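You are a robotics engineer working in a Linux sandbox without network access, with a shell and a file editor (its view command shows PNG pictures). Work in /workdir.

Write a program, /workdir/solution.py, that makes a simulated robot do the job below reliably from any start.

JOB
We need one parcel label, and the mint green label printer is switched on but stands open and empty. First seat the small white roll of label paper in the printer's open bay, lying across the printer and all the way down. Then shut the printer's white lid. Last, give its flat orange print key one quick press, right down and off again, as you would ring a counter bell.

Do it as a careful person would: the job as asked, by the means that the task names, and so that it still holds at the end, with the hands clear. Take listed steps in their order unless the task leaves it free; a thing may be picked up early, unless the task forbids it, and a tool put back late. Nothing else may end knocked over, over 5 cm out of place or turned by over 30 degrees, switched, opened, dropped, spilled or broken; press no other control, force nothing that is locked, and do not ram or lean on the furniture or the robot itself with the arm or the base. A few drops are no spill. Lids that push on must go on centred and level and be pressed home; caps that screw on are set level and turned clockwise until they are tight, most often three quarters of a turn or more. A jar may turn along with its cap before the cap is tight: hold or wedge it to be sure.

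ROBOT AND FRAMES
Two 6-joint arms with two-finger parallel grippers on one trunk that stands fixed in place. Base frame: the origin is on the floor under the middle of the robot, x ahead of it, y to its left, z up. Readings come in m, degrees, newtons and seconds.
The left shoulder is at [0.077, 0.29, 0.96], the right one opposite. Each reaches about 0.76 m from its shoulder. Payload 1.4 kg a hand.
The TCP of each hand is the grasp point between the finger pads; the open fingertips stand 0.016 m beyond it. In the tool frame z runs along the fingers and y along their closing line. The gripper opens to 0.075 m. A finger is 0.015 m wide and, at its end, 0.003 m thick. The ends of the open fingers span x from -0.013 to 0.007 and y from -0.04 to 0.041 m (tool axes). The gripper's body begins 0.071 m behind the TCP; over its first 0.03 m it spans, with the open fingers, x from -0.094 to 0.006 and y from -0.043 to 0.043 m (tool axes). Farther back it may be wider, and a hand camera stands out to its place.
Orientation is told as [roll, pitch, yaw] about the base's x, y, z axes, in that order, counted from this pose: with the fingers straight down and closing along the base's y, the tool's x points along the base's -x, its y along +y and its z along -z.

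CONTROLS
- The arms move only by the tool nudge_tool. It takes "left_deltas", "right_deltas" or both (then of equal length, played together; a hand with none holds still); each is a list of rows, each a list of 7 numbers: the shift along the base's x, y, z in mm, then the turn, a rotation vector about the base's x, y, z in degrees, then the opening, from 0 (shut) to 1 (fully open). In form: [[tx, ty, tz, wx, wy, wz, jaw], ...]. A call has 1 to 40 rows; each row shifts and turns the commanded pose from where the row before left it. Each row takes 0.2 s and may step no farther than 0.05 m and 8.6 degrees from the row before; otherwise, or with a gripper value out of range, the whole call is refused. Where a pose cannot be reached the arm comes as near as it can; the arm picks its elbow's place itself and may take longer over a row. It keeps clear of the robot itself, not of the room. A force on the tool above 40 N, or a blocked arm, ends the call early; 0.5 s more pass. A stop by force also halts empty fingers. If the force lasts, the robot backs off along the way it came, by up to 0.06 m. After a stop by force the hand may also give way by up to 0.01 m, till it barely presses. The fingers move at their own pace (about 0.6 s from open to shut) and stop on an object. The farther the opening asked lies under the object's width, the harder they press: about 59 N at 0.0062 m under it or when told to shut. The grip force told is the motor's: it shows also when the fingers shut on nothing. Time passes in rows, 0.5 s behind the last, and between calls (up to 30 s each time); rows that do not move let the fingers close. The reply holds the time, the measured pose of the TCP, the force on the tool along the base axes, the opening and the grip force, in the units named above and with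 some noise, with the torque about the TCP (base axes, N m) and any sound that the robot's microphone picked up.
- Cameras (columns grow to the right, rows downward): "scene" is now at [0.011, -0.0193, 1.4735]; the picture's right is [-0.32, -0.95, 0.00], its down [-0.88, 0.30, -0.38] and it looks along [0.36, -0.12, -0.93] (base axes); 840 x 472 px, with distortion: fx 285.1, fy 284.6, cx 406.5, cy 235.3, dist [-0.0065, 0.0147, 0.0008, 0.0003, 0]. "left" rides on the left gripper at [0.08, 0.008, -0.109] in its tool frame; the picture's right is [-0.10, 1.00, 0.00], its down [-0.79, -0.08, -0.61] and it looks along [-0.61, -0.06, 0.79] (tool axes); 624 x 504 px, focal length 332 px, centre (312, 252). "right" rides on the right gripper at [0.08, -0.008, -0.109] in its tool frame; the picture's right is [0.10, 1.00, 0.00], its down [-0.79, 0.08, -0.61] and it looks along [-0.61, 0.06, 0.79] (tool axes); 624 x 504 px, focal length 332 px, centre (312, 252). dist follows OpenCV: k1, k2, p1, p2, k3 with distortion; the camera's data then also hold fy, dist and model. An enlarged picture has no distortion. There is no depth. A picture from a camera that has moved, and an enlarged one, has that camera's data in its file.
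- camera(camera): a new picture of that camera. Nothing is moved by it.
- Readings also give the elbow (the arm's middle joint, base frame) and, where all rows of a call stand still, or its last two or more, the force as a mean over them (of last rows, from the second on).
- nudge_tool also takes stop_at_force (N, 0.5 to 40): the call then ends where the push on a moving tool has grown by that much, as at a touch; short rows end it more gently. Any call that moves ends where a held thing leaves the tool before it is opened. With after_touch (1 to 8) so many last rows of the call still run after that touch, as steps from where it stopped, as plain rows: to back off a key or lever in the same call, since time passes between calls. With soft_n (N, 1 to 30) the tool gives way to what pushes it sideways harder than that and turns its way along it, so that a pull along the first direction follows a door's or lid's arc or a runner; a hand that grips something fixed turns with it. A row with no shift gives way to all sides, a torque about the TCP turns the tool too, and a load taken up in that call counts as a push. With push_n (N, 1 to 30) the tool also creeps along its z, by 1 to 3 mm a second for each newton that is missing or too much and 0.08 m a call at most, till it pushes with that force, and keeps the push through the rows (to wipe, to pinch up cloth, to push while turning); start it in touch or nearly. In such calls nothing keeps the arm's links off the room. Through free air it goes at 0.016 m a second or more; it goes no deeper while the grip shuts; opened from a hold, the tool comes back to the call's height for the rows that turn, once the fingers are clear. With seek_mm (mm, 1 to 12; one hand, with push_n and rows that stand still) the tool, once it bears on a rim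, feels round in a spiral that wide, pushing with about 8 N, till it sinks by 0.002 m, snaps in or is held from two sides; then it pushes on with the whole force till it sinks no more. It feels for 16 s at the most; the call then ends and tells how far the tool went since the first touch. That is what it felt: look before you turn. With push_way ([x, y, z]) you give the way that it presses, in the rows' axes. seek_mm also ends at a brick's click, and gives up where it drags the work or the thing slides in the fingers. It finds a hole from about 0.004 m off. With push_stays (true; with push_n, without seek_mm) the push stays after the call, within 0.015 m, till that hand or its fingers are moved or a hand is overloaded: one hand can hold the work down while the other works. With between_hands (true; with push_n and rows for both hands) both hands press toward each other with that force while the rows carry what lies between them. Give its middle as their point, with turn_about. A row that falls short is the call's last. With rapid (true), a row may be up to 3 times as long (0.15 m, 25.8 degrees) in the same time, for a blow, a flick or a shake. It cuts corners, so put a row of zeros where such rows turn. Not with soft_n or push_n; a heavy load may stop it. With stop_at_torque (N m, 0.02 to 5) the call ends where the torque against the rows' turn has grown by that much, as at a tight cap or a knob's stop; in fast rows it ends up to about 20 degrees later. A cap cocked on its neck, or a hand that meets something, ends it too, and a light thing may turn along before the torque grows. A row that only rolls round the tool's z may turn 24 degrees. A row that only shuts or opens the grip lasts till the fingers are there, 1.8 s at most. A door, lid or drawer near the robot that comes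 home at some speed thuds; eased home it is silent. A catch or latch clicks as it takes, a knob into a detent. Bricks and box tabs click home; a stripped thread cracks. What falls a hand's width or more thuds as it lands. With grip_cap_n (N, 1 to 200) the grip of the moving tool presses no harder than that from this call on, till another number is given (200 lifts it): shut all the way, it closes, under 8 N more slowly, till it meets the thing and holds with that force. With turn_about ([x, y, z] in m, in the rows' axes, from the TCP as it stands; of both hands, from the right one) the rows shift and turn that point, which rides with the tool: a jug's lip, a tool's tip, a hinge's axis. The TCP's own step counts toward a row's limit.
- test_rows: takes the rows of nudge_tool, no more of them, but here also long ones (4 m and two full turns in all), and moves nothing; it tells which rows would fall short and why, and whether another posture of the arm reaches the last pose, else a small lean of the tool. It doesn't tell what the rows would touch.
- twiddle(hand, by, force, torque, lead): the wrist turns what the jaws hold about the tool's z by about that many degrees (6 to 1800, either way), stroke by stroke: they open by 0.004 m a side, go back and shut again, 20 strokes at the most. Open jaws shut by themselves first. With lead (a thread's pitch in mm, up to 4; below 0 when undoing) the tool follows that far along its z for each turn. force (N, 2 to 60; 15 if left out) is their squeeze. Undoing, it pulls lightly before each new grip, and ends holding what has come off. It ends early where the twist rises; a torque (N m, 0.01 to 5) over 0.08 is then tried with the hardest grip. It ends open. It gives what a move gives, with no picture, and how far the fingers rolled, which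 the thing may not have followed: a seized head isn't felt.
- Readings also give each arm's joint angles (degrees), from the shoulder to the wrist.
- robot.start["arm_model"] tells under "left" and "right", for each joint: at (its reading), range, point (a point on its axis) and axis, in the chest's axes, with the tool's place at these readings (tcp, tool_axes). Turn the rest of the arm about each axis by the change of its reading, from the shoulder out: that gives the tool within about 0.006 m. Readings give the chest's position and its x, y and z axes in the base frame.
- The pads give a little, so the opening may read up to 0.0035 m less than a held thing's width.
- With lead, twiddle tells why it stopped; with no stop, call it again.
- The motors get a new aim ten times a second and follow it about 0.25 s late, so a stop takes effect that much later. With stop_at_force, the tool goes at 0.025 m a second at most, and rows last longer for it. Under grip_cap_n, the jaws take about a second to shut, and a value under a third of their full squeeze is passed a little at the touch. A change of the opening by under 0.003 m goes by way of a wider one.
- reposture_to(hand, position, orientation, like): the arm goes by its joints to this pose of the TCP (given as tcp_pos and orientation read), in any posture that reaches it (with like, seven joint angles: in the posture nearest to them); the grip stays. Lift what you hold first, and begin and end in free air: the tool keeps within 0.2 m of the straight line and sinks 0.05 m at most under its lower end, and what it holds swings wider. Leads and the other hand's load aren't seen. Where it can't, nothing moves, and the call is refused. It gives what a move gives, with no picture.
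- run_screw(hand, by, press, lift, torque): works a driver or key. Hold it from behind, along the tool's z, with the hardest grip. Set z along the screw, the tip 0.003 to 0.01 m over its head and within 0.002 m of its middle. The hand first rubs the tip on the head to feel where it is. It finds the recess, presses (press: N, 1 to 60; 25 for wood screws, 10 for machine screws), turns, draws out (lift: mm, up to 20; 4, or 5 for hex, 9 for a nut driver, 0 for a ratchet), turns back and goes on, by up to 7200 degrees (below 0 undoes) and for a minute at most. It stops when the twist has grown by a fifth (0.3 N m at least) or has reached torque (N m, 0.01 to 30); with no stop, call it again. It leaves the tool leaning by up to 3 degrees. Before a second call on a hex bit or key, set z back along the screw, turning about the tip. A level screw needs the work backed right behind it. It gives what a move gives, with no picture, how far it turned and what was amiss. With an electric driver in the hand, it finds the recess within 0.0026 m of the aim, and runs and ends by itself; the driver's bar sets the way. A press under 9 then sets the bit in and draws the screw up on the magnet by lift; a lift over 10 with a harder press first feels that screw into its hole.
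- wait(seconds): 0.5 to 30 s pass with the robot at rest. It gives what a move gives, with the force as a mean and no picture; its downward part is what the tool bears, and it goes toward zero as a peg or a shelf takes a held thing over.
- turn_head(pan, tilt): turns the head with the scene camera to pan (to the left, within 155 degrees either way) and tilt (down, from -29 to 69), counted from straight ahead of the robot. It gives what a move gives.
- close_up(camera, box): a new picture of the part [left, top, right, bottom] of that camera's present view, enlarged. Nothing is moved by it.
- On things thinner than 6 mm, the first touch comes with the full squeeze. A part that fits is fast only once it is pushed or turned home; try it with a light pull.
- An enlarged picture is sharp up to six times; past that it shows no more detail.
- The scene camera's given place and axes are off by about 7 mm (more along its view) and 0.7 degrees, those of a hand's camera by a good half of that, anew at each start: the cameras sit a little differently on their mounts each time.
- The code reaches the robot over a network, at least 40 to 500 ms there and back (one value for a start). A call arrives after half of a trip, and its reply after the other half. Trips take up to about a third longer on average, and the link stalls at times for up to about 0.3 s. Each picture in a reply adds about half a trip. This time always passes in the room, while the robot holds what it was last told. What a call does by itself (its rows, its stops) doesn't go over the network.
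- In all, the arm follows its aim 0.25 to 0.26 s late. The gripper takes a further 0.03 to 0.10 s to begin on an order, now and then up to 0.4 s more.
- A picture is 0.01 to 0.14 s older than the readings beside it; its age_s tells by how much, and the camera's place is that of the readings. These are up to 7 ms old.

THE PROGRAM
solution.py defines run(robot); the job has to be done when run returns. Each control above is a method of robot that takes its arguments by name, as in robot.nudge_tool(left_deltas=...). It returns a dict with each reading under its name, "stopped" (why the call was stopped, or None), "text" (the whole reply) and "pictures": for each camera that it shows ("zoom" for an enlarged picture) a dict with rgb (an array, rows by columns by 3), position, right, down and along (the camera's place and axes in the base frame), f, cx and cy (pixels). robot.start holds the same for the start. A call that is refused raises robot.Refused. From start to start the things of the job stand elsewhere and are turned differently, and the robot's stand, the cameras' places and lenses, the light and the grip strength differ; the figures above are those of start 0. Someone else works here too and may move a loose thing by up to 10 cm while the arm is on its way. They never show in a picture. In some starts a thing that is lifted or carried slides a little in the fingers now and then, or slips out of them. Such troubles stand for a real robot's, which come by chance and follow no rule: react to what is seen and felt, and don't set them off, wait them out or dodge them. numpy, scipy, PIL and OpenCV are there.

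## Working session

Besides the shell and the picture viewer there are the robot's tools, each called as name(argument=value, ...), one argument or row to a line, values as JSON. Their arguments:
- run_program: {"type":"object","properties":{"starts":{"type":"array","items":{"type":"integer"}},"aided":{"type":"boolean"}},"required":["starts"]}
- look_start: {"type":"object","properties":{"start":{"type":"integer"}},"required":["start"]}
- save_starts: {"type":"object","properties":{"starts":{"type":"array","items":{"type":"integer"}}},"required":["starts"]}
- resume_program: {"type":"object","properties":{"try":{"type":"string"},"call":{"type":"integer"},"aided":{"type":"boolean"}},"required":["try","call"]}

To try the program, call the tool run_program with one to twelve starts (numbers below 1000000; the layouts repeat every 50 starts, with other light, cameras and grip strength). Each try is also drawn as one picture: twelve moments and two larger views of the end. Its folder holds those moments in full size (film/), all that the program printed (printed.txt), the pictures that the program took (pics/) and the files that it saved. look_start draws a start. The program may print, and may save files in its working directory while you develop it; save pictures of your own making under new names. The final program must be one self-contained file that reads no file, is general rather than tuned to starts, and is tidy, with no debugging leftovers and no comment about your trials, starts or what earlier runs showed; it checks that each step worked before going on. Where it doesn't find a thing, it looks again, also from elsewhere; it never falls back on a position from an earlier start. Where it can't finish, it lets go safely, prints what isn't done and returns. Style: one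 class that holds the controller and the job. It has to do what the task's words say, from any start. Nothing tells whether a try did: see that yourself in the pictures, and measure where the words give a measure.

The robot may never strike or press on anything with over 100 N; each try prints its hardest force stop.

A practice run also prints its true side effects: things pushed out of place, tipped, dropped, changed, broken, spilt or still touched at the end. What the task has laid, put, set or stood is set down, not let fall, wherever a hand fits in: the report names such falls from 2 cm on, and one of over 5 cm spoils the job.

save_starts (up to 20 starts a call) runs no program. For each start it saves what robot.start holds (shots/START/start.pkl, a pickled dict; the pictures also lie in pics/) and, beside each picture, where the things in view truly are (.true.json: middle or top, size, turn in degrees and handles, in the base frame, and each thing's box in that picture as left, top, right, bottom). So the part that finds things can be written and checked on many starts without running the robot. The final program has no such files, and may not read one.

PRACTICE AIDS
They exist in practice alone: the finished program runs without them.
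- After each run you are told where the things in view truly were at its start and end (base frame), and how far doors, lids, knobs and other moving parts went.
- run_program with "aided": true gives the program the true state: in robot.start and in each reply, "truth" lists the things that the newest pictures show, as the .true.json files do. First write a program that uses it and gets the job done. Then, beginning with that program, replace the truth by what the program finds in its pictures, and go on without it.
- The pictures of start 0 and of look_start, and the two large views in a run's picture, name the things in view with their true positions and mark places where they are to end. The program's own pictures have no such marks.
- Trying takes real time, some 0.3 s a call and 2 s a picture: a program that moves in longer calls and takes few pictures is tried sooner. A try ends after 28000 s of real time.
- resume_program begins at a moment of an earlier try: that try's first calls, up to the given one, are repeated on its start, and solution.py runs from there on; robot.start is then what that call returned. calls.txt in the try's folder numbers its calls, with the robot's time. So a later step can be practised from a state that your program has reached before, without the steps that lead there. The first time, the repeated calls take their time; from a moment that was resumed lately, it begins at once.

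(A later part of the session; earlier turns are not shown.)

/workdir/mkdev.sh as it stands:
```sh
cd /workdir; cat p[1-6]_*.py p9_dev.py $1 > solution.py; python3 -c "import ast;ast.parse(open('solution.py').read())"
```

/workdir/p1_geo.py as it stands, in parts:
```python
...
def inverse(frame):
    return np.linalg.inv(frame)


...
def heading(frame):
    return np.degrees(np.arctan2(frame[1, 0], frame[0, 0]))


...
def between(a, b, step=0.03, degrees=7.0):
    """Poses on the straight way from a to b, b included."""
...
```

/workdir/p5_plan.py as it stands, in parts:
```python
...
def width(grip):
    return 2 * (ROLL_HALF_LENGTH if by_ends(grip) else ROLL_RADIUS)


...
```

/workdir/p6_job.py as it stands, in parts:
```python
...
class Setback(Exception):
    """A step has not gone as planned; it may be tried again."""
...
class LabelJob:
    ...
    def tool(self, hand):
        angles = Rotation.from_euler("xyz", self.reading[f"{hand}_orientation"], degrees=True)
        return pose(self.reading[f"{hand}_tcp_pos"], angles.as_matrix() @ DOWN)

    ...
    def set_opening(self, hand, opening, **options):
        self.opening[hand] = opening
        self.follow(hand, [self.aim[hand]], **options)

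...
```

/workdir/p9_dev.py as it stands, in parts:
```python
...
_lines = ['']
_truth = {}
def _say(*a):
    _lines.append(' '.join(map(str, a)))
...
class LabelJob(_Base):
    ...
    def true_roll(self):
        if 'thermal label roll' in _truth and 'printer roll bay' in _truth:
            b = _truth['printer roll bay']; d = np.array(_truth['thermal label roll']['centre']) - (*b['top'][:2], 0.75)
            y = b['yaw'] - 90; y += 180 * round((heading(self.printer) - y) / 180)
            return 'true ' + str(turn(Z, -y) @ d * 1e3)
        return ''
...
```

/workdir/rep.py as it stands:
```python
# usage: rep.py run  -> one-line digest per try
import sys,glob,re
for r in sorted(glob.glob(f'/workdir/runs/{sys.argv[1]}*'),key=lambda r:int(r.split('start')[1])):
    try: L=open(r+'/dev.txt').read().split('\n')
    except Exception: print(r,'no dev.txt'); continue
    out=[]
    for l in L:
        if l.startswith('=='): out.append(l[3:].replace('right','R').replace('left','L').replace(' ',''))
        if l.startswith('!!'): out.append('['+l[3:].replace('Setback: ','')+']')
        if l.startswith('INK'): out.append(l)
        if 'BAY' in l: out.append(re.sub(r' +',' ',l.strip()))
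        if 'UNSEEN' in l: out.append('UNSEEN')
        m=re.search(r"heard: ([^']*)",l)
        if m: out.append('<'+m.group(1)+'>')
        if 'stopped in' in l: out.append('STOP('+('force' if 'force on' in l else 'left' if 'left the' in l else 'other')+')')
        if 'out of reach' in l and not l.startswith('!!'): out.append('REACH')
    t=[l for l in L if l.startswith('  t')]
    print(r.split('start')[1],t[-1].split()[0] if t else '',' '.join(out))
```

run_program(
  starts=[54,70,77,59,55,60,83,66],
  aided=true,
)

```text
start 54: the program ran to its end; ended at 259 s after 210 calls; force stops 0; side effects: none; picture: runs/035_start54/film.png
truly, at the start (base frame, m): thermal label roll middle [0.408, -0.094, 0.766], turned 9.0 degrees; printer roll bay top [0.443, 0.153, 0.762], turned 73.0 degrees; printer roll lid middle [0.393, 0.169, 0.846], turned to 105.0 degrees (shut 0.0, open 105.0); print key middle [0.525, 0.158, 0.813], slid to -0.0 (shut 0.0, open 0.002); printer power switch middle [0.499, 0.124, 0.813], slid to 0.012 (shut 0.0, open 0.012); label printer middle [0.499, 0.136, 0.779], turned 73.0 degrees
truly, at the end (base frame, m): thermal label roll middle [0.408, -0.094, 0.766], turned 9.0 degrees; printer roll bay top [0.443, 0.153, 0.762], turned 73.0 degrees; printer roll lid middle [0.442, 0.154, 0.802], turned to -0.0 degrees (shut 0.0, open 105.0); print key middle [0.525, 0.158, 0.814], slid to -0.0 (shut 0.0, open 0.002); printer power switch middle [0.499, 0.124, 0.813], slid to 0.012 (shut 0.0, open 0.012); label printer middle [0.499, 0.136, 0.779], turned 73.0 degrees
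truly, parts that move: printer roll lid turns from 0 (shut) to 105 (open) degrees: 105 at the start, -0 to 105 on the way, -0 at the end; print key slides from 0 (shut) to 2 (open) mm: -0 at the start, -0 to -0 on the way, -0 at the end; printer power switch slides from 0 (shut) to 12 (open) mm: 12 at the start, 12 to 12 on the way, 12 at the end
left lean 26 mm/N 5.5 V0 111111 V1 111111 V2 112111 V3 121122 V4 111111 V5 111111

start 70: the program ran to its end; ended at 330 s after 209 calls; force stops 0; side effects: none; picture: runs/035_start70/film.png
truly, at the start (base frame, m): thermal label roll middle [0.444, -0.221, 0.766], turned 125.0 degrees; printer roll bay top [0.492, 0.144, 0.762], turned -60.0 degrees; printer roll lid middle [0.538, 0.17, 0.846], turned to 105.0 degrees (shut 0.0, open 105.0); print key middle [0.439, 0.081, 0.813], slid to -0.0 (shut 0.0, open 0.002); printer power switch middle [0.432, 0.123, 0.813], slid to 0.012 (shut 0.0, open 0.012); label printer middle [0.441, 0.115, 0.779], turned -60.0 degrees; index card middle [0.64, 0.34, 0.751], turned -87.0 degrees
truly, at the end (base frame, m): thermal label roll middle [0.444, -0.221, 0.766], turned 125.0 degrees; printer roll bay top [0.492, 0.144, 0.762], turned -60.0 degrees; printer roll lid middle [0.493, 0.145, 0.802], turned to -0.0 degrees (shut 0.0, open 105.0); print key middle [0.439, 0.081, 0.814], slid to -0.0 (shut 0.0, open 0.002); printer power switch middle [0.432, 0.123, 0.813], slid to 0.012 (shut 0.0, open 0.012); label printer middle [0.441, 0.115, 0.779], turned -60.0 degrees
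truly, parts that move: printer roll lid turns from 0 (shut) to 105 (open) degrees: 105 at the start, -0 to 105 on the way, -0 at the end; print key slides from 0 (shut) to 2 (open) mm: -0 at the start, -0 to -0 on the way, -0 at the end; printer power switch slides from 0 (shut) to 12 (open) mm: 12 at the start, 12 to 12 on the way, 12 at the end; wax warmer switch slides from 0 (shut) to 12 (open) mm: 0 at the start, 0 to 0 on the way, 0 at the end
right lean 27 mm/N 6.3 V0 111111 V1 111111 V2 121121 V3 112112 V4 211111 V5 111111

start 77: the program ran to its end; ended at 286 s after 214 calls; force stops 0; side effects: none; picture: runs/035_start77/film.png
truly, at the start (base frame, m): thermal label roll middle [0.41, -0.169, 0.766], turned 17.0 degrees; printer roll bay top [0.518, 0.202, 0.762], turned -120.0 degrees; printer roll lid middle [0.564, 0.175, 0.846], turned to 105.0 degrees (shut 0.0, open 105.0); print key middle [0.437, 0.216, 0.813], slid to -0.0 (shut 0.0, open 0.002); printer power switch middle [0.47, 0.243, 0.813], slid to 0.012 (shut 0.0, open 0.012); label printer middle [0.467, 0.231, 0.779], turned -120.0 degrees
truly, at the end (base frame, m): thermal label roll middle [0.41, -0.169, 0.766], turned 17.0 degrees; printer roll bay top [0.518, 0.202, 0.762], turned -120.0 degrees; printer roll lid middle [0.519, 0.201, 0.802], turned to -0.0 degrees (shut 0.0, open 105.0); print key middle [0.437, 0.216, 0.814], slid to -0.0 (shut 0.0, open 0.002); printer power switch middle [0.47, 0.244, 0.813], slid to 0.012 (shut 0.0, open 0.012); label printer middle [0.467, 0.231, 0.779], turned -120.0 degrees
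truly, parts that move: printer roll lid turns from 0 (shut) to 105 (open) degrees: 105 at the start, -0 to 105 on the way, -0 at the end; print key slides from 0 (shut) to 2 (open) mm: -0 at the start, -0 to -0 on the way, -0 at the end; printer power switch slides from 0 (shut) to 12 (open) mm: 12 at the start, 12 to 12 on the way, 12 at the end; wax warmer switch slides from 0 (shut) to 12 (open) mm: 0 at the start, 0 to 0 on the way, 0 at the end
left lean 27 mm/N 3.6 V0 111111 V1 111111 V2 111111 V3 111111 V4 111111 V5 111111

start 59: the program ran to its end; ended at 302 s after 213 calls; force stops 1, the hardest at 40 N; side effects: none; picture: runs/035_start59/film.png
truly, at the start (base frame, m): thermal label roll middle [0.486, -0.279, 0.766], turned 141.0 degrees; printer roll lid middle [0.721, 0.023, 0.846], turned to 105.0 degrees (shut 0.0, open 105.0); print key middle [0.598, -0.028, 0.813], slid to -0.0 (shut 0.0, open 0.002); printer power switch middle [0.605, 0.014, 0.813], slid to 0.012 (shut 0.0, open 0.012); label printer middle [0.611, 0.003, 0.779], turned -80.0 degrees
truly, at the end (base frame, m): thermal label roll middle [0.486, -0.279, 0.766], turned 141.0 degrees; printer roll bay top [0.669, 0.013, 0.762], turned -80.0 degrees; printer roll lid middle [0.67, 0.014, 0.802], turned to -0.0 degrees (shut 0.0, open 105.0); print key middle [0.598, -0.028, 0.814], slid to -0.0 (shut 0.0, open 0.002)
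truly, parts that move: printer roll lid turns from 0 (shut) to 105 (open) degrees: 105 at the start, -0 to 105 on the way, -0 at the end; print key slides from 0 (shut) to 2 (open) mm: -0 at the start, -0 to 0.2 on the way, -0 at the end; printer power switch slides from 0 (shut) to 12 (open) mm: 12 at the start, 12 to 12 on the way, 12 at the end; wax warmer switch slides from 0 (shut) to 12 (open) mm: 0 at the start, 0 to 0 on the way, 0 at the end
right lean 27 mm/N 7.3 V0 111111 V1 212111 V2 221111 V3 1S1211 V4 212111 V5 121211

start 55: the program ran to its end; ended at 313 s after 214 calls; force stops 2, the hardest at 40 N; side effects: none; picture: runs/035_start55/film.png
truly, at the start (base frame, m): thermal label roll middle [0.548, -0.271, 0.766], turned 86.0 degrees; printer roll bay top [0.615, -0.003, 0.762], turned 6.0 degrees; printer roll lid middle [0.61, 0.049, 0.846], turned to 105.0 degrees (shut 0.0, open 105.0); print key middle [0.65, -0.077, 0.813], slid to -0.0 (shut 0.0, open 0.002); printer power switch middle [0.609, -0.066, 0.813], slid to 0.012 (shut 0.0, open 0.012); label printer middle [0.621, -0.061, 0.779], turned 6.0 degrees
truly, at the end (base frame, m): thermal label roll middle [0.548, -0.271, 0.766], turned 86.0 degrees; printer roll bay top [0.615, -0.003, 0.762], turned 6.0 degrees; printer roll lid middle [0.615, -0.002, 0.802], turned to -0.0 degrees (shut 0.0, open 105.0); print key middle [0.65, -0.077, 0.814], slid to -0.0 (shut 0.0, open 0.002)
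truly, parts that move: printer roll lid turns from 0 (shut) to 105 (open) degrees: 105 at the start, -0 to 105 on the way, -0 at the end; print key slides from 0 (shut) to 2 (open) mm: -0 at the start, -0 to 0.7 on the way, -0 at the end; printer power switch slides from 0 (shut) to 12 (open) mm: 12 at the start, 12 to 12 on the way, 12 at the end
right lean 31 mm/N 8.8 V0 111111 V1 2S1111 V2 212S11 V3 121211 V4 112112 V5 212121

start 60: the program ran to its end; ended at 285 s after 209 calls; force stops 0; side effects: none; picture: runs/035_start60/film.png
truly, at the start (base frame, m): thermal label roll middle [0.454, -0.162, 0.766], turned 30.0 degrees; printer roll bay top [0.397, -0.005, 0.762], turned 65.0 degrees; printer roll lid middle [0.349, 0.017, 0.846], turned to 105.0 degrees (shut 0.0, open 105.0); print key middle [0.479, -0.013, 0.813], slid to -0.0 (shut 0.0, open 0.002); printer power switch middle [0.448, -0.043, 0.813], slid to 0.012 (shut 0.0, open 0.012); label printer middle [0.45, -0.03, 0.779], turned 65.0 degrees
truly, at the end (base frame, m): thermal label roll middle [0.454, -0.162, 0.766], turned 30.0 degrees; printer roll bay top [0.397, -0.005, 0.762], turned 65.0 degrees; printer roll lid middle [0.396, -0.005, 0.802], turned to -0.0 degrees (shut 0.0, open 105.0); print key middle [0.479, -0.013, 0.814], slid to -0.0 (shut 0.0, open 0.002)
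truly, parts that move: printer roll lid turns from 0 (shut) to 105 (open) degrees: 105 at the start, -0 to 105 on the way, -0 at the end; print key slides from 0 (shut) to 2 (open) mm: -0 at the start, -0 to -0 on the way, -0 at the end; printer power switch slides from 0 (shut) to 12 (open) mm: 12 at the start, 12 to 12 on the way, 12 at the end
right lean 29 mm/N 5.8 V0 111111 V1 111111 V2 121111 V3 111211 V4 111112 V5 111111

start 83: the program ran to its end; ended at 305 s after 226 calls; force stops 7, the hardest at 40 N; side effects: none; picture: runs/035_start83/film.png
truly, at the start (base frame, m): thermal label roll middle [0.45, -0.079, 0.766], turned 74.0 degrees; printer roll lid middle [0.747, 0.008, 0.846], turned to 105.0 degrees (shut 0.0, open 105.0); print key middle [0.634, -0.061, 0.813], slid to -0.0 (shut 0.0, open 0.002); printer power switch middle [0.635, -0.019, 0.813], slid to 0.012 (shut 0.0, open 0.012); label printer middle [0.642, -0.029, 0.779], turned -71.0 degrees
truly, at the end (base frame, m): thermal label roll middle [0.45, -0.079, 0.766], turned 74.0 degrees; printer roll lid middle [0.698, -0.009, 0.802], turned to -0.0 degrees (shut 0.0, open 105.0); print key middle [0.634, -0.061, 0.814], slid to -0.0 (shut 0.0, open 0.002)
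truly, parts that move: printer roll lid turns from 0 (shut) to 105 (open) degrees: 105 at the start, -0 to 105 on the way, -0 at the end; print key slides from 0 (shut) to 2 (open) mm: -0 at the start, -0 to 1.6 on the way, -0 at the end; printer power switch slides from 0 (shut) to 12 (open) mm: 12 at the start, 12 to 12 on the way, 12 at the end; wax warmer switch slides from 0 (shut) to 12 (open) mm: 0 at the start, 0 to 0 on the way, 0 at the end
right lean 31 mm/N 8.6 V0 111111 V1 11S111 V2 1111SS V3 113111 V4 SSS+11S V5 221322

start 66: the program ran to its end; ended at 330 s after 210 calls; force stops 0; side effects: none; picture: runs/035_start66/film.png
truly, at the start (base frame, m): thermal label roll middle [0.563, -0.182, 0.766], turned -177.0 degrees; printer roll bay top [0.5, -0.047, 0.762], turned -173.0 degrees; printer roll lid middle [0.507, -0.099, 0.846], turned to 105.0 degrees (shut 0.0, open 105.0); print key middle [0.462, 0.026, 0.813], slid to -0.0 (shut 0.0, open 0.002); printer power switch middle [0.504, 0.016, 0.813], slid to 0.012 (shut 0.0, open 0.012); label printer middle [0.493, 0.011, 0.779], turned -173.0 degrees
truly, at the end (base frame, m): thermal label roll middle [0.563, -0.182, 0.766], turned -177.0 degrees; printer roll bay top [0.5, -0.047, 0.762], turned -172.0 degrees; printer roll lid middle [0.501, -0.048, 0.802], turned to -0.0 degrees (shut 0.0, open 105.0); print key middle [0.462, 0.026, 0.814], slid to -0.0 (shut 0.0, open 0.002)
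truly, parts that move: printer roll lid turns from 0 (shut) to 105 (open) degrees: 105 at the start, -0 to 105 on the way, -0 at the end; print key slides from 0 (shut) to 2 (open) mm: -0 at the start, -0 to -0 on the way, -0 at the end; printer power switch slides from 0 (shut) to 12 (open) mm: 12 at the start, 12 to 12 on the way, 12 at the end
right lean 27 mm/N 5.9 V0 111111 V1 111111 V2 111112 V3 111121 V4 111121 V5 111112
```

```bash
cd /workdir; grep -B9 -A14 "thud" runs/034_start52/dev.txt | cut -c1-200
```

```text
view 10 left 0.98 <0.97/110> roll [ 418.5 -169.   780.4] y123.0 [-4.4 -0.2]
  t68.4 l n5 d [  5 -40 -38] Fz -0.6 op 0.0521 e 61   miss [1.3 0.9 0.2]
view 11 left 0.98 <0.92/103> roll [ 415.8 -167.6  779. ] y122.8 [-4.   0.2]
  t70.7 l n3 d [  7 -15 -31] Fz 0.4 op 0.0521 e 55   miss [-0.1  0.4 -0.8]
  t72.5 l n1 d [0 0 0] Fz -0.1 op 0.0307 e 54  
  t74.2 l n4 d [ 3 -2 54] Fz -2.6 op 0.0307 e 49   miss [ 0.6  1.9 -4.3]
view 12 left 0.98 grip [ 2.  -0.2  8. ] y-0.5 [-25.8  -0.2]
    ROLL [-160.3 -150.2   51.3] [-15.8  -2.8] 
== seat left
  t78.4 l n13 d [106 207  49] Fz -0.2 op 0.0001 e 43 stopped in row 8 (left hand): the held thing left the tool; the commanded pose is now the  ['heard: thud']
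!! Setback: the arm was stopped on its way.
  t79.6 l n1 d [0 0 0] Fz -1.0 op 0.008 e 44  
  t84.7 l n21 d [-196  508   19] Fz -1.4 op 0.008 e 101   miss [-2.  -1.8 -2.2]
  t86.6 l n1 d [0 0 0] Fz -0.1 op 0.0748 e 101  
view 13 head 
view 14 zoom  <0.96/567> head printer [534.3  45.7 759.5] y17.1 [0. 0.] lid 105.0
view 15 zoom  <0.98/112> head roll [ 420.3 -136.9  775.4] y130.0 [-0.7  0. ]
== pick left 30
  t102.9 l n22 d [ 142 -540 -147] Fz -0.4 op 0.0748 e 79   miss [-2.5 -1.   0.5]
view 16 left 0.98 <0.97/110> roll [ 413.1 -157.8  780.2] y130.1 [-4.3 -0.2]
  t105.6 l n5 d [  7 -38 -40] Fz 1.1 op 0.0516 e 68   miss [0.2 2.3 0.9]
view 17 left 0.98 <0.97/109> roll [ 410.6 -156.8  778.5] y129.9 [-4.4 -0. ]
  t108.2 l n4 d [ 10 -15 -32] Fz 1.1 op 0.0516 e 62   miss [-0.2  1.1 -1.5]
  t110.0 l n1 d [0 0 0] Fz -0.1 op 0.0315 e 62  
```

```bash
cd /workdir && sh mkdev.sh
```

```text
(no output)
```

run_program(
  starts=[51,53,56,58,59,61,62,64,65,67,69,73],
  aided=true,
)

```text
start 51: the program ran to its end; ended at 167 s after 74 calls; force stops 0; side effects: none; picture: runs/036_start51/film.png
truly, at the start (base frame, m): thermal label roll middle [0.569, -0.216, 0.766], turned -20.0 degrees; printer roll bay top [0.546, -0.111, 0.762], turned 152.0 degrees; printer roll lid middle [0.521, -0.158, 0.846], turned to 105.0 degrees (shut 0.0, open 105.0); print key middle [0.557, -0.03, 0.813], slid to -0.0 (shut 0.0, open 0.002); printer power switch middle [0.586, -0.062, 0.813], slid to 0.012 (shut 0.0, open 0.012); label printer middle [0.573, -0.06, 0.779], turned 152.0 degrees
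truly, at the end (base frame, m): printer roll bay top [0.546, -0.111, 0.762], turned 152.0 degrees; printer roll lid middle [0.545, -0.112, 0.802], turned to -0.0 degrees (shut 0.0, open 105.0); print key middle [0.557, -0.03, 0.814], slid to -0.0 (shut 0.0, open 0.002)
truly, parts that move: printer roll lid turns from 0 (shut) to 105 (open) degrees: 105 at the start, -0 to 105 on the way, -0 at the end; print key slides from 0 (shut) to 2 (open) mm: -0 at the start, -0 to -0 on the way, -0 at the end; printer power switch slides from 0 (shut) to 12 (open) mm: 12 at the start, 12 to 12 on the way, 12 at the end

start 53: the program ran to its end; ended at 186 s after 96 calls; force stops 0; side effects: none; picture: runs/036_start53/film.png
truly, at the start (base frame, m): thermal label roll middle [0.598, -0.131, 0.766], turned 145.0 degrees; printer roll bay top [0.53, 0.095, 0.762], turned 26.0 degrees; printer roll lid middle [0.507, 0.143, 0.846], turned to 105.0 degrees (shut 0.0, open 105.0); print key middle [0.589, 0.037, 0.813], slid to -0.0 (shut 0.0, open 0.002); printer power switch middle [0.546, 0.034, 0.813], slid to 0.012 (shut 0.0, open 0.012); label printer middle [0.556, 0.042, 0.779], turned 26.0 degrees
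truly, at the end (base frame, m): printer roll bay top [0.53, 0.095, 0.762], turned 26.0 degrees; printer roll lid middle [0.53, 0.096, 0.802], turned to -0.0 degrees (shut 0.0, open 105.0); print key middle [0.589, 0.038, 0.814], slid to -0.0 (shut 0.0, open 0.002)
truly, parts that move: printer roll lid turns from 0 (shut) to 105 (open) degrees: 105 at the start, -0 to 105 on the way, -0 at the end; print key slides from 0 (shut) to 2 (open) mm: -0 at the start, -0 to -0 on the way, -0 at the end; printer power switch slides from 0 (shut) to 12 (open) mm: 12 at the start, 12 to 12 on the way, 12 at the end

start 56: the program ran to its end; ended at 122 s after 60 calls; force stops 0; side effects: none; picture: runs/036_start56/film.png
truly, at the start (base frame, m): thermal label roll middle [0.38, -0.166, 0.766], turned 90.0 degrees; printer roll bay top [0.525, 0.128, 0.762], turned 11.0 degrees; printer roll lid middle [0.515, 0.181, 0.846], turned to 105.0 degrees (shut 0.0, open 105.0); print key middle [0.567, 0.058, 0.813], slid to -0.0 (shut 0.0, open 0.002); printer power switch middle [0.525, 0.065, 0.813], slid to 0.012 (shut 0.0, open 0.012); label printer middle [0.536, 0.071, 0.779], turned 11.0 degrees; index card middle [0.69, 0.29, 0.751], turned -87.0 degrees
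truly, at the end (base frame, m): printer roll bay top [0.525, 0.128, 0.762], turned 11.0 degrees; printer roll lid middle [0.525, 0.129, 0.802], turned to -0.0 degrees (shut 0.0, open 105.0); print key middle [0.567, 0.058, 0.814], slid to -0.0 (shut 0.0, open 0.002)
truly, parts that move: printer roll lid turns from 0 (shut) to 105 (open) degrees: 105 at the start, -0 to 105 on the way, -0 at the end; print key slides from 0 (shut) to 2 (open) mm: -0 at the start, -0 to -0 on the way, -0 at the end; printer power switch slides from 0 (shut) to 12 (open) mm: 12 at the start, 12 to 12 on the way, 12 at the end; wax warmer switch slides from 0 (shut) to 12 (open) mm: 0 at the start, 0 to 0 on the way, 0 at the end

start 58: the program ran to its end; ended at 125 s after 59 calls; force stops 0; side effects: none; picture: runs/036_start58/film.png
truly, at the start (base frame, m): thermal label roll middle [0.358, -0.039, 0.766], turned -33.0 degrees; printer roll bay top [0.459, 0.142, 0.762], turned -141.0 degrees; printer roll lid middle [0.492, 0.101, 0.846], turned to 105.0 degrees (shut 0.0, open 105.0); print key middle [0.389, 0.185, 0.813], slid to -0.0 (shut 0.0, open 0.002); printer power switch middle [0.43, 0.198, 0.813], slid to 0.012 (shut 0.0, open 0.012); label printer middle [0.422, 0.188, 0.779], turned -141.0 degrees; index card middle [0.64, 0.39, 0.751], turned -87.0 degrees
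truly, at the end (base frame, m): thermal label roll middle [0.46, 0.142, 0.778], turned 38.0 degrees; printer roll bay top [0.459, 0.142, 0.762], turned -141.0 degrees; printer roll lid middle [0.46, 0.141, 0.802], turned to -0.0 degrees (shut 0.0, open 105.0); print key middle [0.389, 0.185, 0.814], slid to -0.0 (shut 0.0, open 0.002); printer power switch middle [0.43, 0.198, 0.813], slid to 0.012 (shut 0.0, open 0.012); label printer middle [0.422, 0.188, 0.779], turned -141.0 degrees
truly, parts that move: printer roll lid turns from 0 (shut) to 105 (open) degrees: 105 at the start, -0 to 105 on the way, -0 at the end; print key slides from 0 (shut) to 2 (open) mm: -0 at the start, -0 to -0 on the way, -0 at the end; printer power switch slides from 0 (shut) to 12 (open) mm: 12 at the start, 12 to 12 on the way, 12 at the end

start 59: the program ran to its end; ended at 163 s after 76 calls; force stops 0; side effects: none; picture: runs/036_start59/film.png
truly, at the start (base frame, m): thermal label roll middle [0.486, -0.279, 0.766], turned 141.0 degrees; printer roll lid middle [0.721, 0.023, 0.846], turned to 105.0 degrees (shut 0.0, open 105.0); print key middle [0.598, -0.028, 0.813], slid to -0.0 (shut 0.0, open 0.002); printer power switch middle [0.605, 0.014, 0.813], slid to 0.012 (shut 0.0, open 0.012); label printer middle [0.611, 0.003, 0.779], turned -80.0 degrees
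truly, at the end (base frame, m): thermal label roll middle [0.668, 0.011, 0.778], turned 100.0 degrees; printer roll bay top [0.669, 0.013, 0.762], turned -80.0 degrees; printer roll lid middle [0.67, 0.014, 0.802], turned to -0.0 degrees (shut 0.0, open 105.0); print key middle [0.598, -0.028, 0.814], slid to -0.0 (shut 0.0, open 0.002)
truly, parts that move: printer roll lid turns from 0 (shut) to 105 (open) degrees: 105 at the start, -0 to 105 on the way, -0 at the end; print key slides from 0 (shut) to 2 (open) mm: -0 at the start, -0 to -0 on the way, -0 at the end; printer power switch slides from 0 (shut) to 12 (open) mm: 12 at the start, 12 to 12 on the way, 12 at the end

start 61: the program ran to its end; ended at 219 s after 96 calls; force stops 0; side effects: none; picture: runs/036_start61/film.png
truly, at the start (base frame, m): thermal label roll middle [0.577, -0.201, 0.766], turned -107.0 degrees; printer roll bay top [0.582, 0.078, 0.762], turned 9.0 degrees; printer roll lid middle [0.574, 0.131, 0.846], turned to 105.0 degrees (shut 0.0, open 105.0); print key middle [0.622, 0.007, 0.813], slid to -0.0 (shut 0.0, open 0.002); printer power switch middle [0.58, 0.015, 0.813], slid to 0.012 (shut 0.0, open 0.012); label printer middle [0.591, 0.021, 0.779], turned 9.0 degrees
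truly, at the end (base frame, m): printer roll bay top [0.582, 0.078, 0.762], turned 9.0 degrees; printer roll lid middle [0.582, 0.08, 0.802], turned to -0.0 degrees (shut 0.0, open 105.0); print key middle [0.622, 0.007, 0.814], slid to -0.0 (shut 0.0, open 0.002)
truly, parts that move: printer roll lid turns from 0 (shut) to 105 (open) degrees: 105 at the start, -0 to 105 on the way, -0 at the end; print key slides from 0 (shut) to 2 (open) mm: -0 at the start, -0 to -0 on the way, -0 at the end; printer power switch slides from 0 (shut) to 12 (open) mm: 12 at the start, 12 to 12 on the way, 12 at the end; wax warmer switch slides from 0 (shut) to 12 (open) mm: 0 at the start, 0 to 0 on the way, 0 at the end

start 62: the program ran to its end; ended at 112 s after 59 calls; force stops 0; side effects: none; picture: runs/036_start62/film.png
truly, at the start (base frame, m): thermal label roll middle [0.523, -0.33, 0.766], turned 10.0 degrees; printer roll bay top [0.478, -0.09, 0.762], turned -158.0 degrees; printer roll lid middle [0.498, -0.139, 0.846], turned to 105.0 degrees (shut 0.0, open 105.0); print key middle [0.423, -0.029, 0.813], slid to -0.0 (shut 0.0, open 0.002); printer power switch middle [0.466, -0.028, 0.813], slid to 0.012 (shut 0.0, open 0.012); label printer middle [0.456, -0.036, 0.779], turned -158.0 degrees
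truly, at the end (base frame, m): printer roll bay top [0.478, -0.09, 0.762], turned -158.0 degrees; printer roll lid middle [0.479, -0.091, 0.802], turned to -0.0 degrees (shut 0.0, open 105.0); print key middle [0.423, -0.029, 0.814], slid to -0.0 (shut 0.0, open 0.002)
truly, parts that move: printer roll lid turns from 0 (shut) to 105 (open) degrees: 105 at the start, -0 to 105 on the way, -0 at the end; print key slides from 0 (shut) to 2 (open) mm: -0 at the start, -0 to -0 on the way, -0 at the end; printer power switch slides from 0 (shut) to 12 (open) mm: 12 at the start, 12 to 12 on the way, 12 at the end

start 64: the program ran to its end; ended at 128 s after 66 calls; force stops 0; side effects: none; picture: runs/036_start64/film.png
truly, at the start (base frame, m): thermal label roll middle [0.554, -0.279, 0.766], turned -70.0 degrees; printer roll bay top [0.47, 0.047, 0.762], turned -165.0 degrees; printer roll lid middle [0.484, -0.004, 0.846], turned to 105.0 degrees (shut 0.0, open 105.0); print key middle [0.423, 0.114, 0.813], slid to -0.0 (shut 0.0, open 0.002); printer power switch middle [0.466, 0.11, 0.813], slid to 0.012 (shut 0.0, open 0.012); label printer middle [0.455, 0.104, 0.779], turned -165.0 degrees
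truly, at the end (base frame, m): thermal label roll middle [0.472, 0.047, 0.778], turned 15.0 degrees; printer roll bay top [0.47, 0.047, 0.762], turned -165.0 degrees; printer roll lid middle [0.471, 0.046, 0.802], turned to -0.0 degrees (shut 0.0, open 105.0); print key middle [0.424, 0.114, 0.814], slid to -0.0 (shut 0.0, open 0.002); printer power switch middle [0.466, 0.11, 0.813], slid to 0.012 (shut 0.0, open 0.012); label printer middle [0.455, 0.103, 0.779], turned -165.0 degrees
truly, parts that move: printer roll lid turns from 0 (shut) to 105 (open) degrees: 105 at the start, -0 to 105 on the way, -0 at the end; print key slides from 0 (shut) to 2 (open) mm: -0 at the start, -0 to -0 on the way, -0 at the end; printer power switch slides from 0 (shut) to 12 (open) mm: 12 at the start, 12 to 12 on the way, 12 at the end

start 65: the program ran to its end; ended at 200 s after 99 calls; force stops 0; side effects: none; picture: runs/036_start65/film.png
truly, at the start (base frame, m): thermal label roll middle [0.498, -0.255, 0.766], turned -46.0 degrees; printer roll bay top [0.481, 0.153, 0.762], turned 141.0 degrees; printer roll lid middle [0.447, 0.112, 0.846], turned to 105.0 degrees (shut 0.0, open 105.0); print key middle [0.508, 0.231, 0.813], slid to -0.0 (shut 0.0, open 0.002); printer power switch middle [0.529, 0.194, 0.813], slid to 0.012 (shut 0.0, open 0.012); label printer middle [0.518, 0.199, 0.779], turned 141.0 degrees; index card middle [0.69, 0.34, 0.751], turned -87.0 degrees
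truly, at the end (base frame, m): printer roll bay top [0.481, 0.153, 0.762], turned 141.0 degrees; printer roll lid middle [0.48, 0.152, 0.802], turned to -0.0 degrees (shut 0.0, open 105.0); print key middle [0.508, 0.231, 0.814], slid to -0.0 (shut 0.0, open 0.002); printer power switch middle [0.529, 0.194, 0.813], slid to 0.012 (shut 0.0, open 0.012); label printer middle [0.518, 0.199, 0.779], turned 141.0 degrees
truly, parts that move: printer roll lid turns from 0 (shut) to 105 (open) degrees: 105 at the start, -0 to 105 on the way, -0 at the end; print key slides from 0 (shut) to 2 (open) mm: -0 at the start, -0 to -0 on the way, -0 at the end; printer power switch slides from 0 (shut) to 12 (open) mm: 12 at the start, 12 to 12 on the way, 12 at the end

start 67: the program ran to its end; ended at 163 s after 73 calls; force stops 0; side effects: none; picture: runs/036_start67/film.png
truly, at the start (base frame, m): thermal label roll middle [0.502, -0.056, 0.766], turned -98.0 degrees; printer roll bay top [0.499, 0.189, 0.762], turned 19.0 degrees; printer roll lid middle [0.481, 0.239, 0.846], turned to 105.0 degrees (shut 0.0, open 105.0); print key middle [0.55, 0.126, 0.813], slid to -0.0 (shut 0.0, open 0.002); printer power switch middle [0.508, 0.127, 0.813], slid to 0.012 (shut 0.0, open 0.012); label printer middle [0.518, 0.134, 0.779], turned 19.0 degrees
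truly, at the end (base frame, m): printer roll bay top [0.499, 0.189, 0.762], turned 19.0 degrees; printer roll lid middle [0.498, 0.19, 0.802], turned to -0.0 degrees (shut 0.0, open 105.0); print key middle [0.55, 0.126, 0.814], slid to -0.0 (shut 0.0, open 0.002); printer power switch middle [0.508, 0.127, 0.813], slid to 0.012 (shut 0.0, open 0.012)
truly, parts that move: printer roll lid turns from 0 (shut) to 105 (open) degrees: 105 at the start, -0 to 105 on the way, -0 at the end; print key slides from 0 (shut) to 2 (open) mm: -0 at the start, -0 to -0 on the way, -0 at the end; printer power switch slides from 0 (shut) to 12 (open) mm: 12 at the start, 12 to 12 on the way, 12 at the end

start 69: the program ran to its end; ended at 134 s after 66 calls; force stops 0; side effects: none; picture: runs/036_start69/film.png
truly, at the start (base frame, m): thermal label roll middle [0.44, -0.199, 0.766], turned -105.0 degrees; printer roll bay top [0.462, 0.102, 0.762], turned 51.0 degrees; printer roll lid middle [0.421, 0.135, 0.846], turned to 105.0 degrees (shut 0.0, open 105.0); print key middle [0.54, 0.076, 0.813], slid to -0.0 (shut 0.0, open 0.002); printer power switch middle [0.503, 0.054, 0.813], slid to 0.012 (shut 0.0, open 0.012); label printer middle [0.508, 0.065, 0.779], turned 51.0 degrees
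truly, at the end (base frame, m): printer roll bay top [0.462, 0.102, 0.762], turned 51.0 degrees; printer roll lid middle [0.461, 0.103, 0.802], turned to -0.0 degrees (shut 0.0, open 105.0); print key middle [0.54, 0.076, 0.814], slid to -0.0 (shut 0.0, open 0.002)
truly, parts that move: printer roll lid turns from 0 (shut) to 105 (open) degrees: 105 at the start, -0 to 105 on the way, -0 at the end; print key slides from 0 (shut) to 2 (open) mm: -0 at the start, -0 to -0 on the way, -0 at the end; printer power switch slides from 0 (shut) to 12 (open) mm: 12 at the start, 12 to 12 on the way, 12 at the end; wax warmer switch slides from 0 (shut) to 12 (open) mm: 0 at the start, 0 to 0 on the way, 0 at the end

start 73: the program ran to its end; ended at 159 s after 68 calls; force stops 0; side effects: none; picture: runs/036_start73/film.png
truly, at the start (base frame, m): thermal label roll middle [0.447, -0.152, 0.766], turned -67.0 degrees; printer roll bay top [0.503, 0.071, 0.762], turned -67.0 degrees; printer roll lid middle [0.551, 0.092, 0.846], turned to 105.0 degrees (shut 0.0, open 105.0); print key middle [0.442, 0.016, 0.813], slid to -0.0 (shut 0.0, open 0.002); printer power switch middle [0.441, 0.058, 0.813], slid to 0.012 (shut 0.0, open 0.012); label printer middle [0.449, 0.049, 0.779], turned -67.0 degrees
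truly, at the end (base frame, m): thermal label roll middle [0.502, 0.071, 0.778], turned -67.0 degrees; printer roll bay top [0.502, 0.071, 0.762], turned -67.0 degrees; printer roll lid middle [0.504, 0.072, 0.802], turned to -0.0 degrees (shut 0.0, open 105.0); print key middle [0.442, 0.016, 0.814], slid to -0.0 (shut 0.0, open 0.002)
truly, parts that move: printer roll lid turns from 0 (shut) to 105 (open) degrees: 105 at the start, -0 to 105 on the way, -0 at the end; print key slides from 0 (shut) to 2 (open) mm: -0 at the start, -0 to -0 on the way, -0 at the end; printer power switch slides from 0 (shut) to 12 (open) mm: 12 at the start, 12 to 12 on the way, 12 at the end; wax warmer switch slides from 0 (shut) to 12 (open) mm: 0 at the start, 0 to 0 on the way, 0 at the end
```

```bash
cd /workdir; python3 rep.py 036 | cut -c1-900; for r in runs/036*; do echo -n "${r#*start}:" $(grep -o " e [0-9]*" $r/dev.txt | awk '{print $2}' | sort -n | head -1) " "; done
```

```text
51 t166.4 pickRends lay_downR25 STOP(left) [the arm was stopped on its way.] pickR25 seatR BAY [-2.3 -0.9 27.8] [-0.2 -0.2] True true [-2.2 -0.1 28. ] shut_lid <click> tap_key <click> INK True
53 t185.7 pickR40 [the roll is not where it was.] pickR15 lay_downL25 pickL30 seatL BAY [-0.2 0.5 27.6] [ 0.4 -0.3] True true [ 0. 0. 28.] shut_lid <click> tap_key <click> INK None peer_at INK True
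56 t122.2 pickL30 seatL BAY [-0.1 -0.4 27.6] [ 0.8 -0.1] True true [-0.2 -1. 28. ] shut_lid <click> tap_key <click> INK None peer_at INK True
58 t125.3 pickL5 seatL BAY [-0.5 0.3 28.7] [0.6 0.7] True true [-0.6 -0.8 28. ] shut_lid <click> tap_key <click> INK True
59 t162.8 pickRends [the roll is not where it was.] pickRends seatR UNSEEN UNSEEN BAY [ 0.9 0.8 28. ] [-4.3 -4.4] True shut_lid <click> tap_key <click> INK True
61 t218.7 pickRends lay_downL30 pickL30 seatL BAY [ 0.3 2.4 27.1] [0.2 0.1] True true [ 0.2 1. 28. ] shut_lid <click> tap_key <click> INK None peer_at INK True
62 t111.7 pickR5 seatR BAY [-1.9 -0.3 28.3] [-0.2 0.2] True true [-1.3 -0.6 28. ] shut_lid <click> tap_key <click> INK True
64 t127.8 pickR25 seatR BAY [-1.4 -2.1 28.8] [ 0.2 -0.2] True true [-0.5 -1.9 28. ] shut_lid <click> tap_key <click> INK True
65 t199.7 pickR10 lay_downL0 pickL0 seatL STOP(left) [the arm was stopped on its way.] pickL0 seatL BAY [-0.7 0.5 29.2] [-0.4 -3.1] True true [-0.6 0.8 28. ] shut_lid <click> tap_key <click> INK True
67 t162.8 pickLends STOP(left) [the arm was stopped on its way.] pickL15 seatL BAY [ 1.8 1.1 27.1] [0.5 0.4] True true [ 1.9 -0.7 28. ] shut_lid <click> tap_key <click> INK None peer_at INK True
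69 t133.8 pickR25 seatR BAY [-1.3 -2. 28.5] [-0.6 0.1] True true [-0.8 -0.6 28. ] shut_lid <click> tap_key <click> INK True
73 t158.3 pickR10 [the roll is not where it was.] pickL10 seatL BAY [ 0.9 0.3 28. ] [0. 0.2] True true [ 0. 0. 28.] shut_lid <click> tap_key <click> INK True
51: 44  53: 37  56: 46  58: 52  59: 38  61: 34  62: 44  64: 40  65: 46  67: 45  69: 39  73: 46  
```

```bash
cd /workdir && for s in 51 65 67; do echo "## $s"; grep -B7 "left the tool" runs/036_start$s/dev.txt | cut -c1-150; done; echo "## 59"; grep -A32 "== seat" runs/036_start59/dev.txt | cut -c1-170; echo "## 61"; grep -B2 -A2 " e 3[0-7]" runs/036_start61/dev.txt runs/036_start53/dev.txt -h| cut -c1-150
```

```text
## 51
view 4 right 1.0 <1.00/78> roll [ 569.8 -213.7  762.2] y159.3 [-0.5 -0. ]
  t25.3 r n3 d [ 10  13 -28] Fz 1.6 op 0.072 e 77   miss [ 0.3  0.5 -0.8]
  t27.0 r n1 d [0 0 0] Fz 1.7 op 0.0516 e 77  
  t28.6 r n4 d [ 4 -1 52] Fz -3.7 op 0.0516 e 75   miss [-2.4 -1.4 -4.3]
view 5 right 1.0 grip [ 4.5  0.1 17. ] y89.7 [0. 0.]
    ROLL [-82.5 -70.5  52.6] [ 7.5 -0.2] true [-81.9 -69.6  51. ]
== lay_down right 25
  t34.5 r n9 d [-123  -80  -17] Fz 0.4 op 0.0142 e 90 stopped in row 8 (right hand): the held thing left the tool; the commanded pose is now the 
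## 65
view 11 left 1.0 <0.97/109> roll [404.2 -34.8 765.6] y61.4 [ 0.8 -0. ]
  t66.7 l n3 d [ -1   4 -38] Fz 2.1 op 0.0521 e 71   miss [-0.9  0.2  1.1]
  t68.4 l n1 d [0 0 0] Fz 1.6 op 0.0312 e 71  
  t69.9 l n4 d [ 4 -4 55] Fz -1.8 op 0.0312 e 68   miss [ 0.  -0.3 -4.2]
view 12 left 1.0 grip [-3.1 -0.3  7.3] y0.1 [ 0.7 -0. ]
    ROLL [-191.4  -58.2   50.1] [-56.4  -0.8] true [-190.2  -57.5   50. ]
== seat left
  t73.6 l n20 d [ 74 194  56] Fz 0.0 op 0.0 e 75 stopped in row 7 (left hand): the held thing left the tool; the commanded pose is now the  
## 67
== pick left ends
  t19.1 l n21 d [ 196 -494 -155] Fz -0.3 op 0.0749 e 75   miss [-0.2  1.1 -1.4]
view 3 left 0.98 <0.95/74> roll [502.1 -63.8 771. ] y80.9 [-0.5 -0. ]
  t21.6 l n4 d [ 32  -5 -32] Fz -0.1 op 0.0721 e 66   miss [0.2 0.4 0.3]
view 4 left 0.98 <0.96/73> roll [503.2 -61.7 770.5] y81.4 [-0.2 -0. ]
  t24.0 l n4 d [ 20  -1 -30] Fz 1.0 op 0.0721 e 62   miss [-0.5  1.1  0.1]
  t25.6 l n1 d [0 0 0] Fz 1.2 op 0.0517 e 61  
  t28.3 l n4 d [ 2 -4 54] Fz -1.0 op 0.007 e 56 stopped in row 4 (left hand): the held thing left the tool; the commanded pose is now the  
## 59
== seat right
  t52.5 r n12 d [196 213  34] Fz -0.6 op 0.052 e 50   miss [-6.4 -6.3 -6.5]
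view 11 right 0.96 <0.41/132> <0.51/157> <0.84/250> printer [674.1   0.2 737.5] y-167.9 [3.4 2.6] grip [-0.5  0.3 16.9] y90.5 [-1.3  0. ]
    ROLL [ 21.5   0.6 111.8] [-1.7  2.3] 
  t57.0 r n4 d [ 15   2 -34] Fz -0.8 op 0.052 e 42   miss [1.4 3.  7. ]
view 12 right 0.96 <0.68/169> <0.67/167> <0.67/167> printer [676.9   1.9 739.1] y-168.2 [3.5 2.9] grip [-0.5  0.3 16.8] y90.3 [-1.7 -0. ]
    ROLL [ 1.6 -0.9 82.5] [0.7 0.6] 
  t61.1 r n3 d [  2  -1 -26] Fz 1.6 op 0.052 e 42   miss [ 0.9  0.4 -0.1]
view 13 right 0.96 grip [-0.5  0.3 16.8] y90.3 [-1.7 -0. ] UNSEEN
    ROLL [-1.  -0.3 57. ] [0.2 0.1] 
  t64.0 r n3 d [ -4  -2 -16] Fz 0.4 op 0.052 e 43   miss [-0.3 -0.3 -2.2]
view 14 right 0.96 <0.00/0> <0.00/0> grip [-0.5  0.3 16.8] y90.3 [-1.7 -0. ] UNSEEN
    ROLL [ 0.2  0.2 43.8] [ 0.1 -0.1] 
  t65.5 r n1 d [0 0 0] Fz 0.8 op 0.0578 e 43  
  t67.0 r n4 d [ 3  6 58] Fz -2.9 op 0.0578 e 40   miss [ 2.   0.3 -2.2]
view 15 right 0.96 printer [676.9   4.3 739.7] y-168.0 [3.4 2.8] tip [ 2.2  1.8 80. ] <0.44/8>
  t74.7 r n24 d [-417 -447  159] Fz 0.6 op 0.0578 e 99   miss [ 3.7 -0.1  2. ]
  t75.8 r n1 d [0 0 0] Fz 0.8 op 0.0748 e 99  
view 16 head 
view 17 zoom  <0.83/638> head printer [656.6  15.4 749.6] y-170.1 [0. 0.] lid 103.0
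view 18 zoom  <0.78/57>
    BAY [ 0.9  0.8 28. ] [-4.3 -4.4] True 
view 19 head 
view 20 zoom  <0.85/651> head printer [656.6  15.4 749.7] y-170.1 [0. 0.] lid 103.0
== shut_lid
  t102.4 l n19 d [ 355 -400 -101] Fz 0.7 op 0.0753 e 99   miss [-2.4  0.   1.5]
view 21 left 0.91 <0.85/436> printer [668.9   9.2 760.3] y-172.4 [-3.   0.5] tip [ 45.1 -26.  136.4]
  t105.9 l n1 d [0 0 0] Fz 0.9 op 0.0001 e 99  
  t108.2 l n8 d [130  30  -2] Fz 0.9 op 0.0001 e 38   miss [ 1.6 -0.7 -0.8]
  t111.2 l n4 d [  2   2 -38] Fz 0.9 op 0.0001 e 38   miss [1.2 0.6 5.1]
  t118.8 l n22 d [-102  -15  -51] Fz 3.2 op 0.0001 e 88  ['heard: click'] miss [2.3 0.1 6.7]
  t120.3 l n4 d [-32  -4  37] Fz -2.5 op 0.0001 e 100   miss [-0.4  0.8 -5.4]
  t124.9 l n19 d [-353  386  154] Fz 1.6 op 0.0001 e 100   miss [ 0.5 -0.5  0.1]
## 61
  t105.6 l n5 d [ -2   2 -23] Fz 2.4 op 0.0311 e 45   miss [ 1.2 -0.9  2.4]
  t107.0 l n1 d [0 0 0] Fz 0.7 op 0.0379 e 45  
  t108.7 l n4 d [ 6 -4 57] Fz -3.4 op 0.0379 e 36   miss [ 1.8 -0.6 -2.1]
view 19 left 0.73 printer [583.9  84.  745.4] y-81.8 [-1.5 -2.4] tip [ 0.8  6.  58.4] <0.87/68>
    BAY [ 0.3  2.4 27.1] [0.2 0.1] True true [ 0.2  1.  28. ]
  t115.2 l n2 d [-2  1 -3] Fz 0.1 op 0.0379 e 34   miss [-0.1  0.8 -5.4]
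  t122.5 l n22 d [-336  358  178] Fz 1.2 op 0.0379 e 98   miss [2.5 0.9 6.8]
  t123.9 l n1 d [0 0 0] Fz 1.3 op 0.0748 e 98  
--
  t174.4 l n21 d [-340  395  127] Fz 1.6 op 0.0 e 100   miss [0.4 0.1 0.1]
  t175.6 l n1 d [0 0 0] Fz 0.1 op 0.0749 e 100  
  t179.9 r n18 d [ 327  383 -150] Fz 1.4 op 0.0747 e 37   miss [ 1.  -0.7  0.2]
view 32 right 0.99 printer [530.1  96.9 756.5] y-65.0 [-2.7 -1.9] tip [150.9 -19.   86.8]
INK True
```

```bash
cd /workdir && cat > x3.py <<'E'

_steer0 = LabelJob.steer
def _steer(self, hand, poses, *a, **k):
    if hand == self.holder and not getattr(self, 'dropped', False) and _lines[-1].startswith('== seat'):
        rng = np.random.default_rng(int(abs(self.robot.start['left_tcp_pos'][0]) * 1e6 + self.reading['time_s'] * 10))
        poses = np.concatenate([between(a_, b_, 0.008) for a_, b_ in zip([self.tool(hand)] + list(poses), poses)])
        p = (inverse(self.printer) @ poses @ self.grip)[:, :3, 3]
        ok = np.nonzero((p[:, 0] > -0.09) & (p[:, 0] < 0.18) & (np.abs(p[:, 1]) < 0.075))[0]
        if len(ok):
            i = rng.choice(ok); self.dropped = True
            _steer0(self, hand, np.concatenate([poses[:i + 1][::-1][::4][::-1]]), *a, **k)
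            _say('!! DROP at', p[i] * 1e3)
            self.set_opening(hand, width(self.grip) + 0.004); self.reading = self.robot.wait(seconds=0.5); self.set_opening(hand, 0)
            raise Setback('dropped')
    return _steer0(self, hand, poses, *a, **k)
LabelJob.steer = _steer
_sv = LabelJob.survey
def _survey(self):
    _sv(self)
    if getattr(self, 'dropped', False) and not getattr(self, 'told', False):
        self.told = True; _say('!! LIES', self.true_roll(), round(_truth['thermal label roll']['yaw'] - heading(self.printer)) if 'thermal label roll' in _truth else 'unseen')
LabelJob.survey = _survey
ROUNDS = 10
E
sh mkdev.sh x3.py
```

```text
(no output)
```

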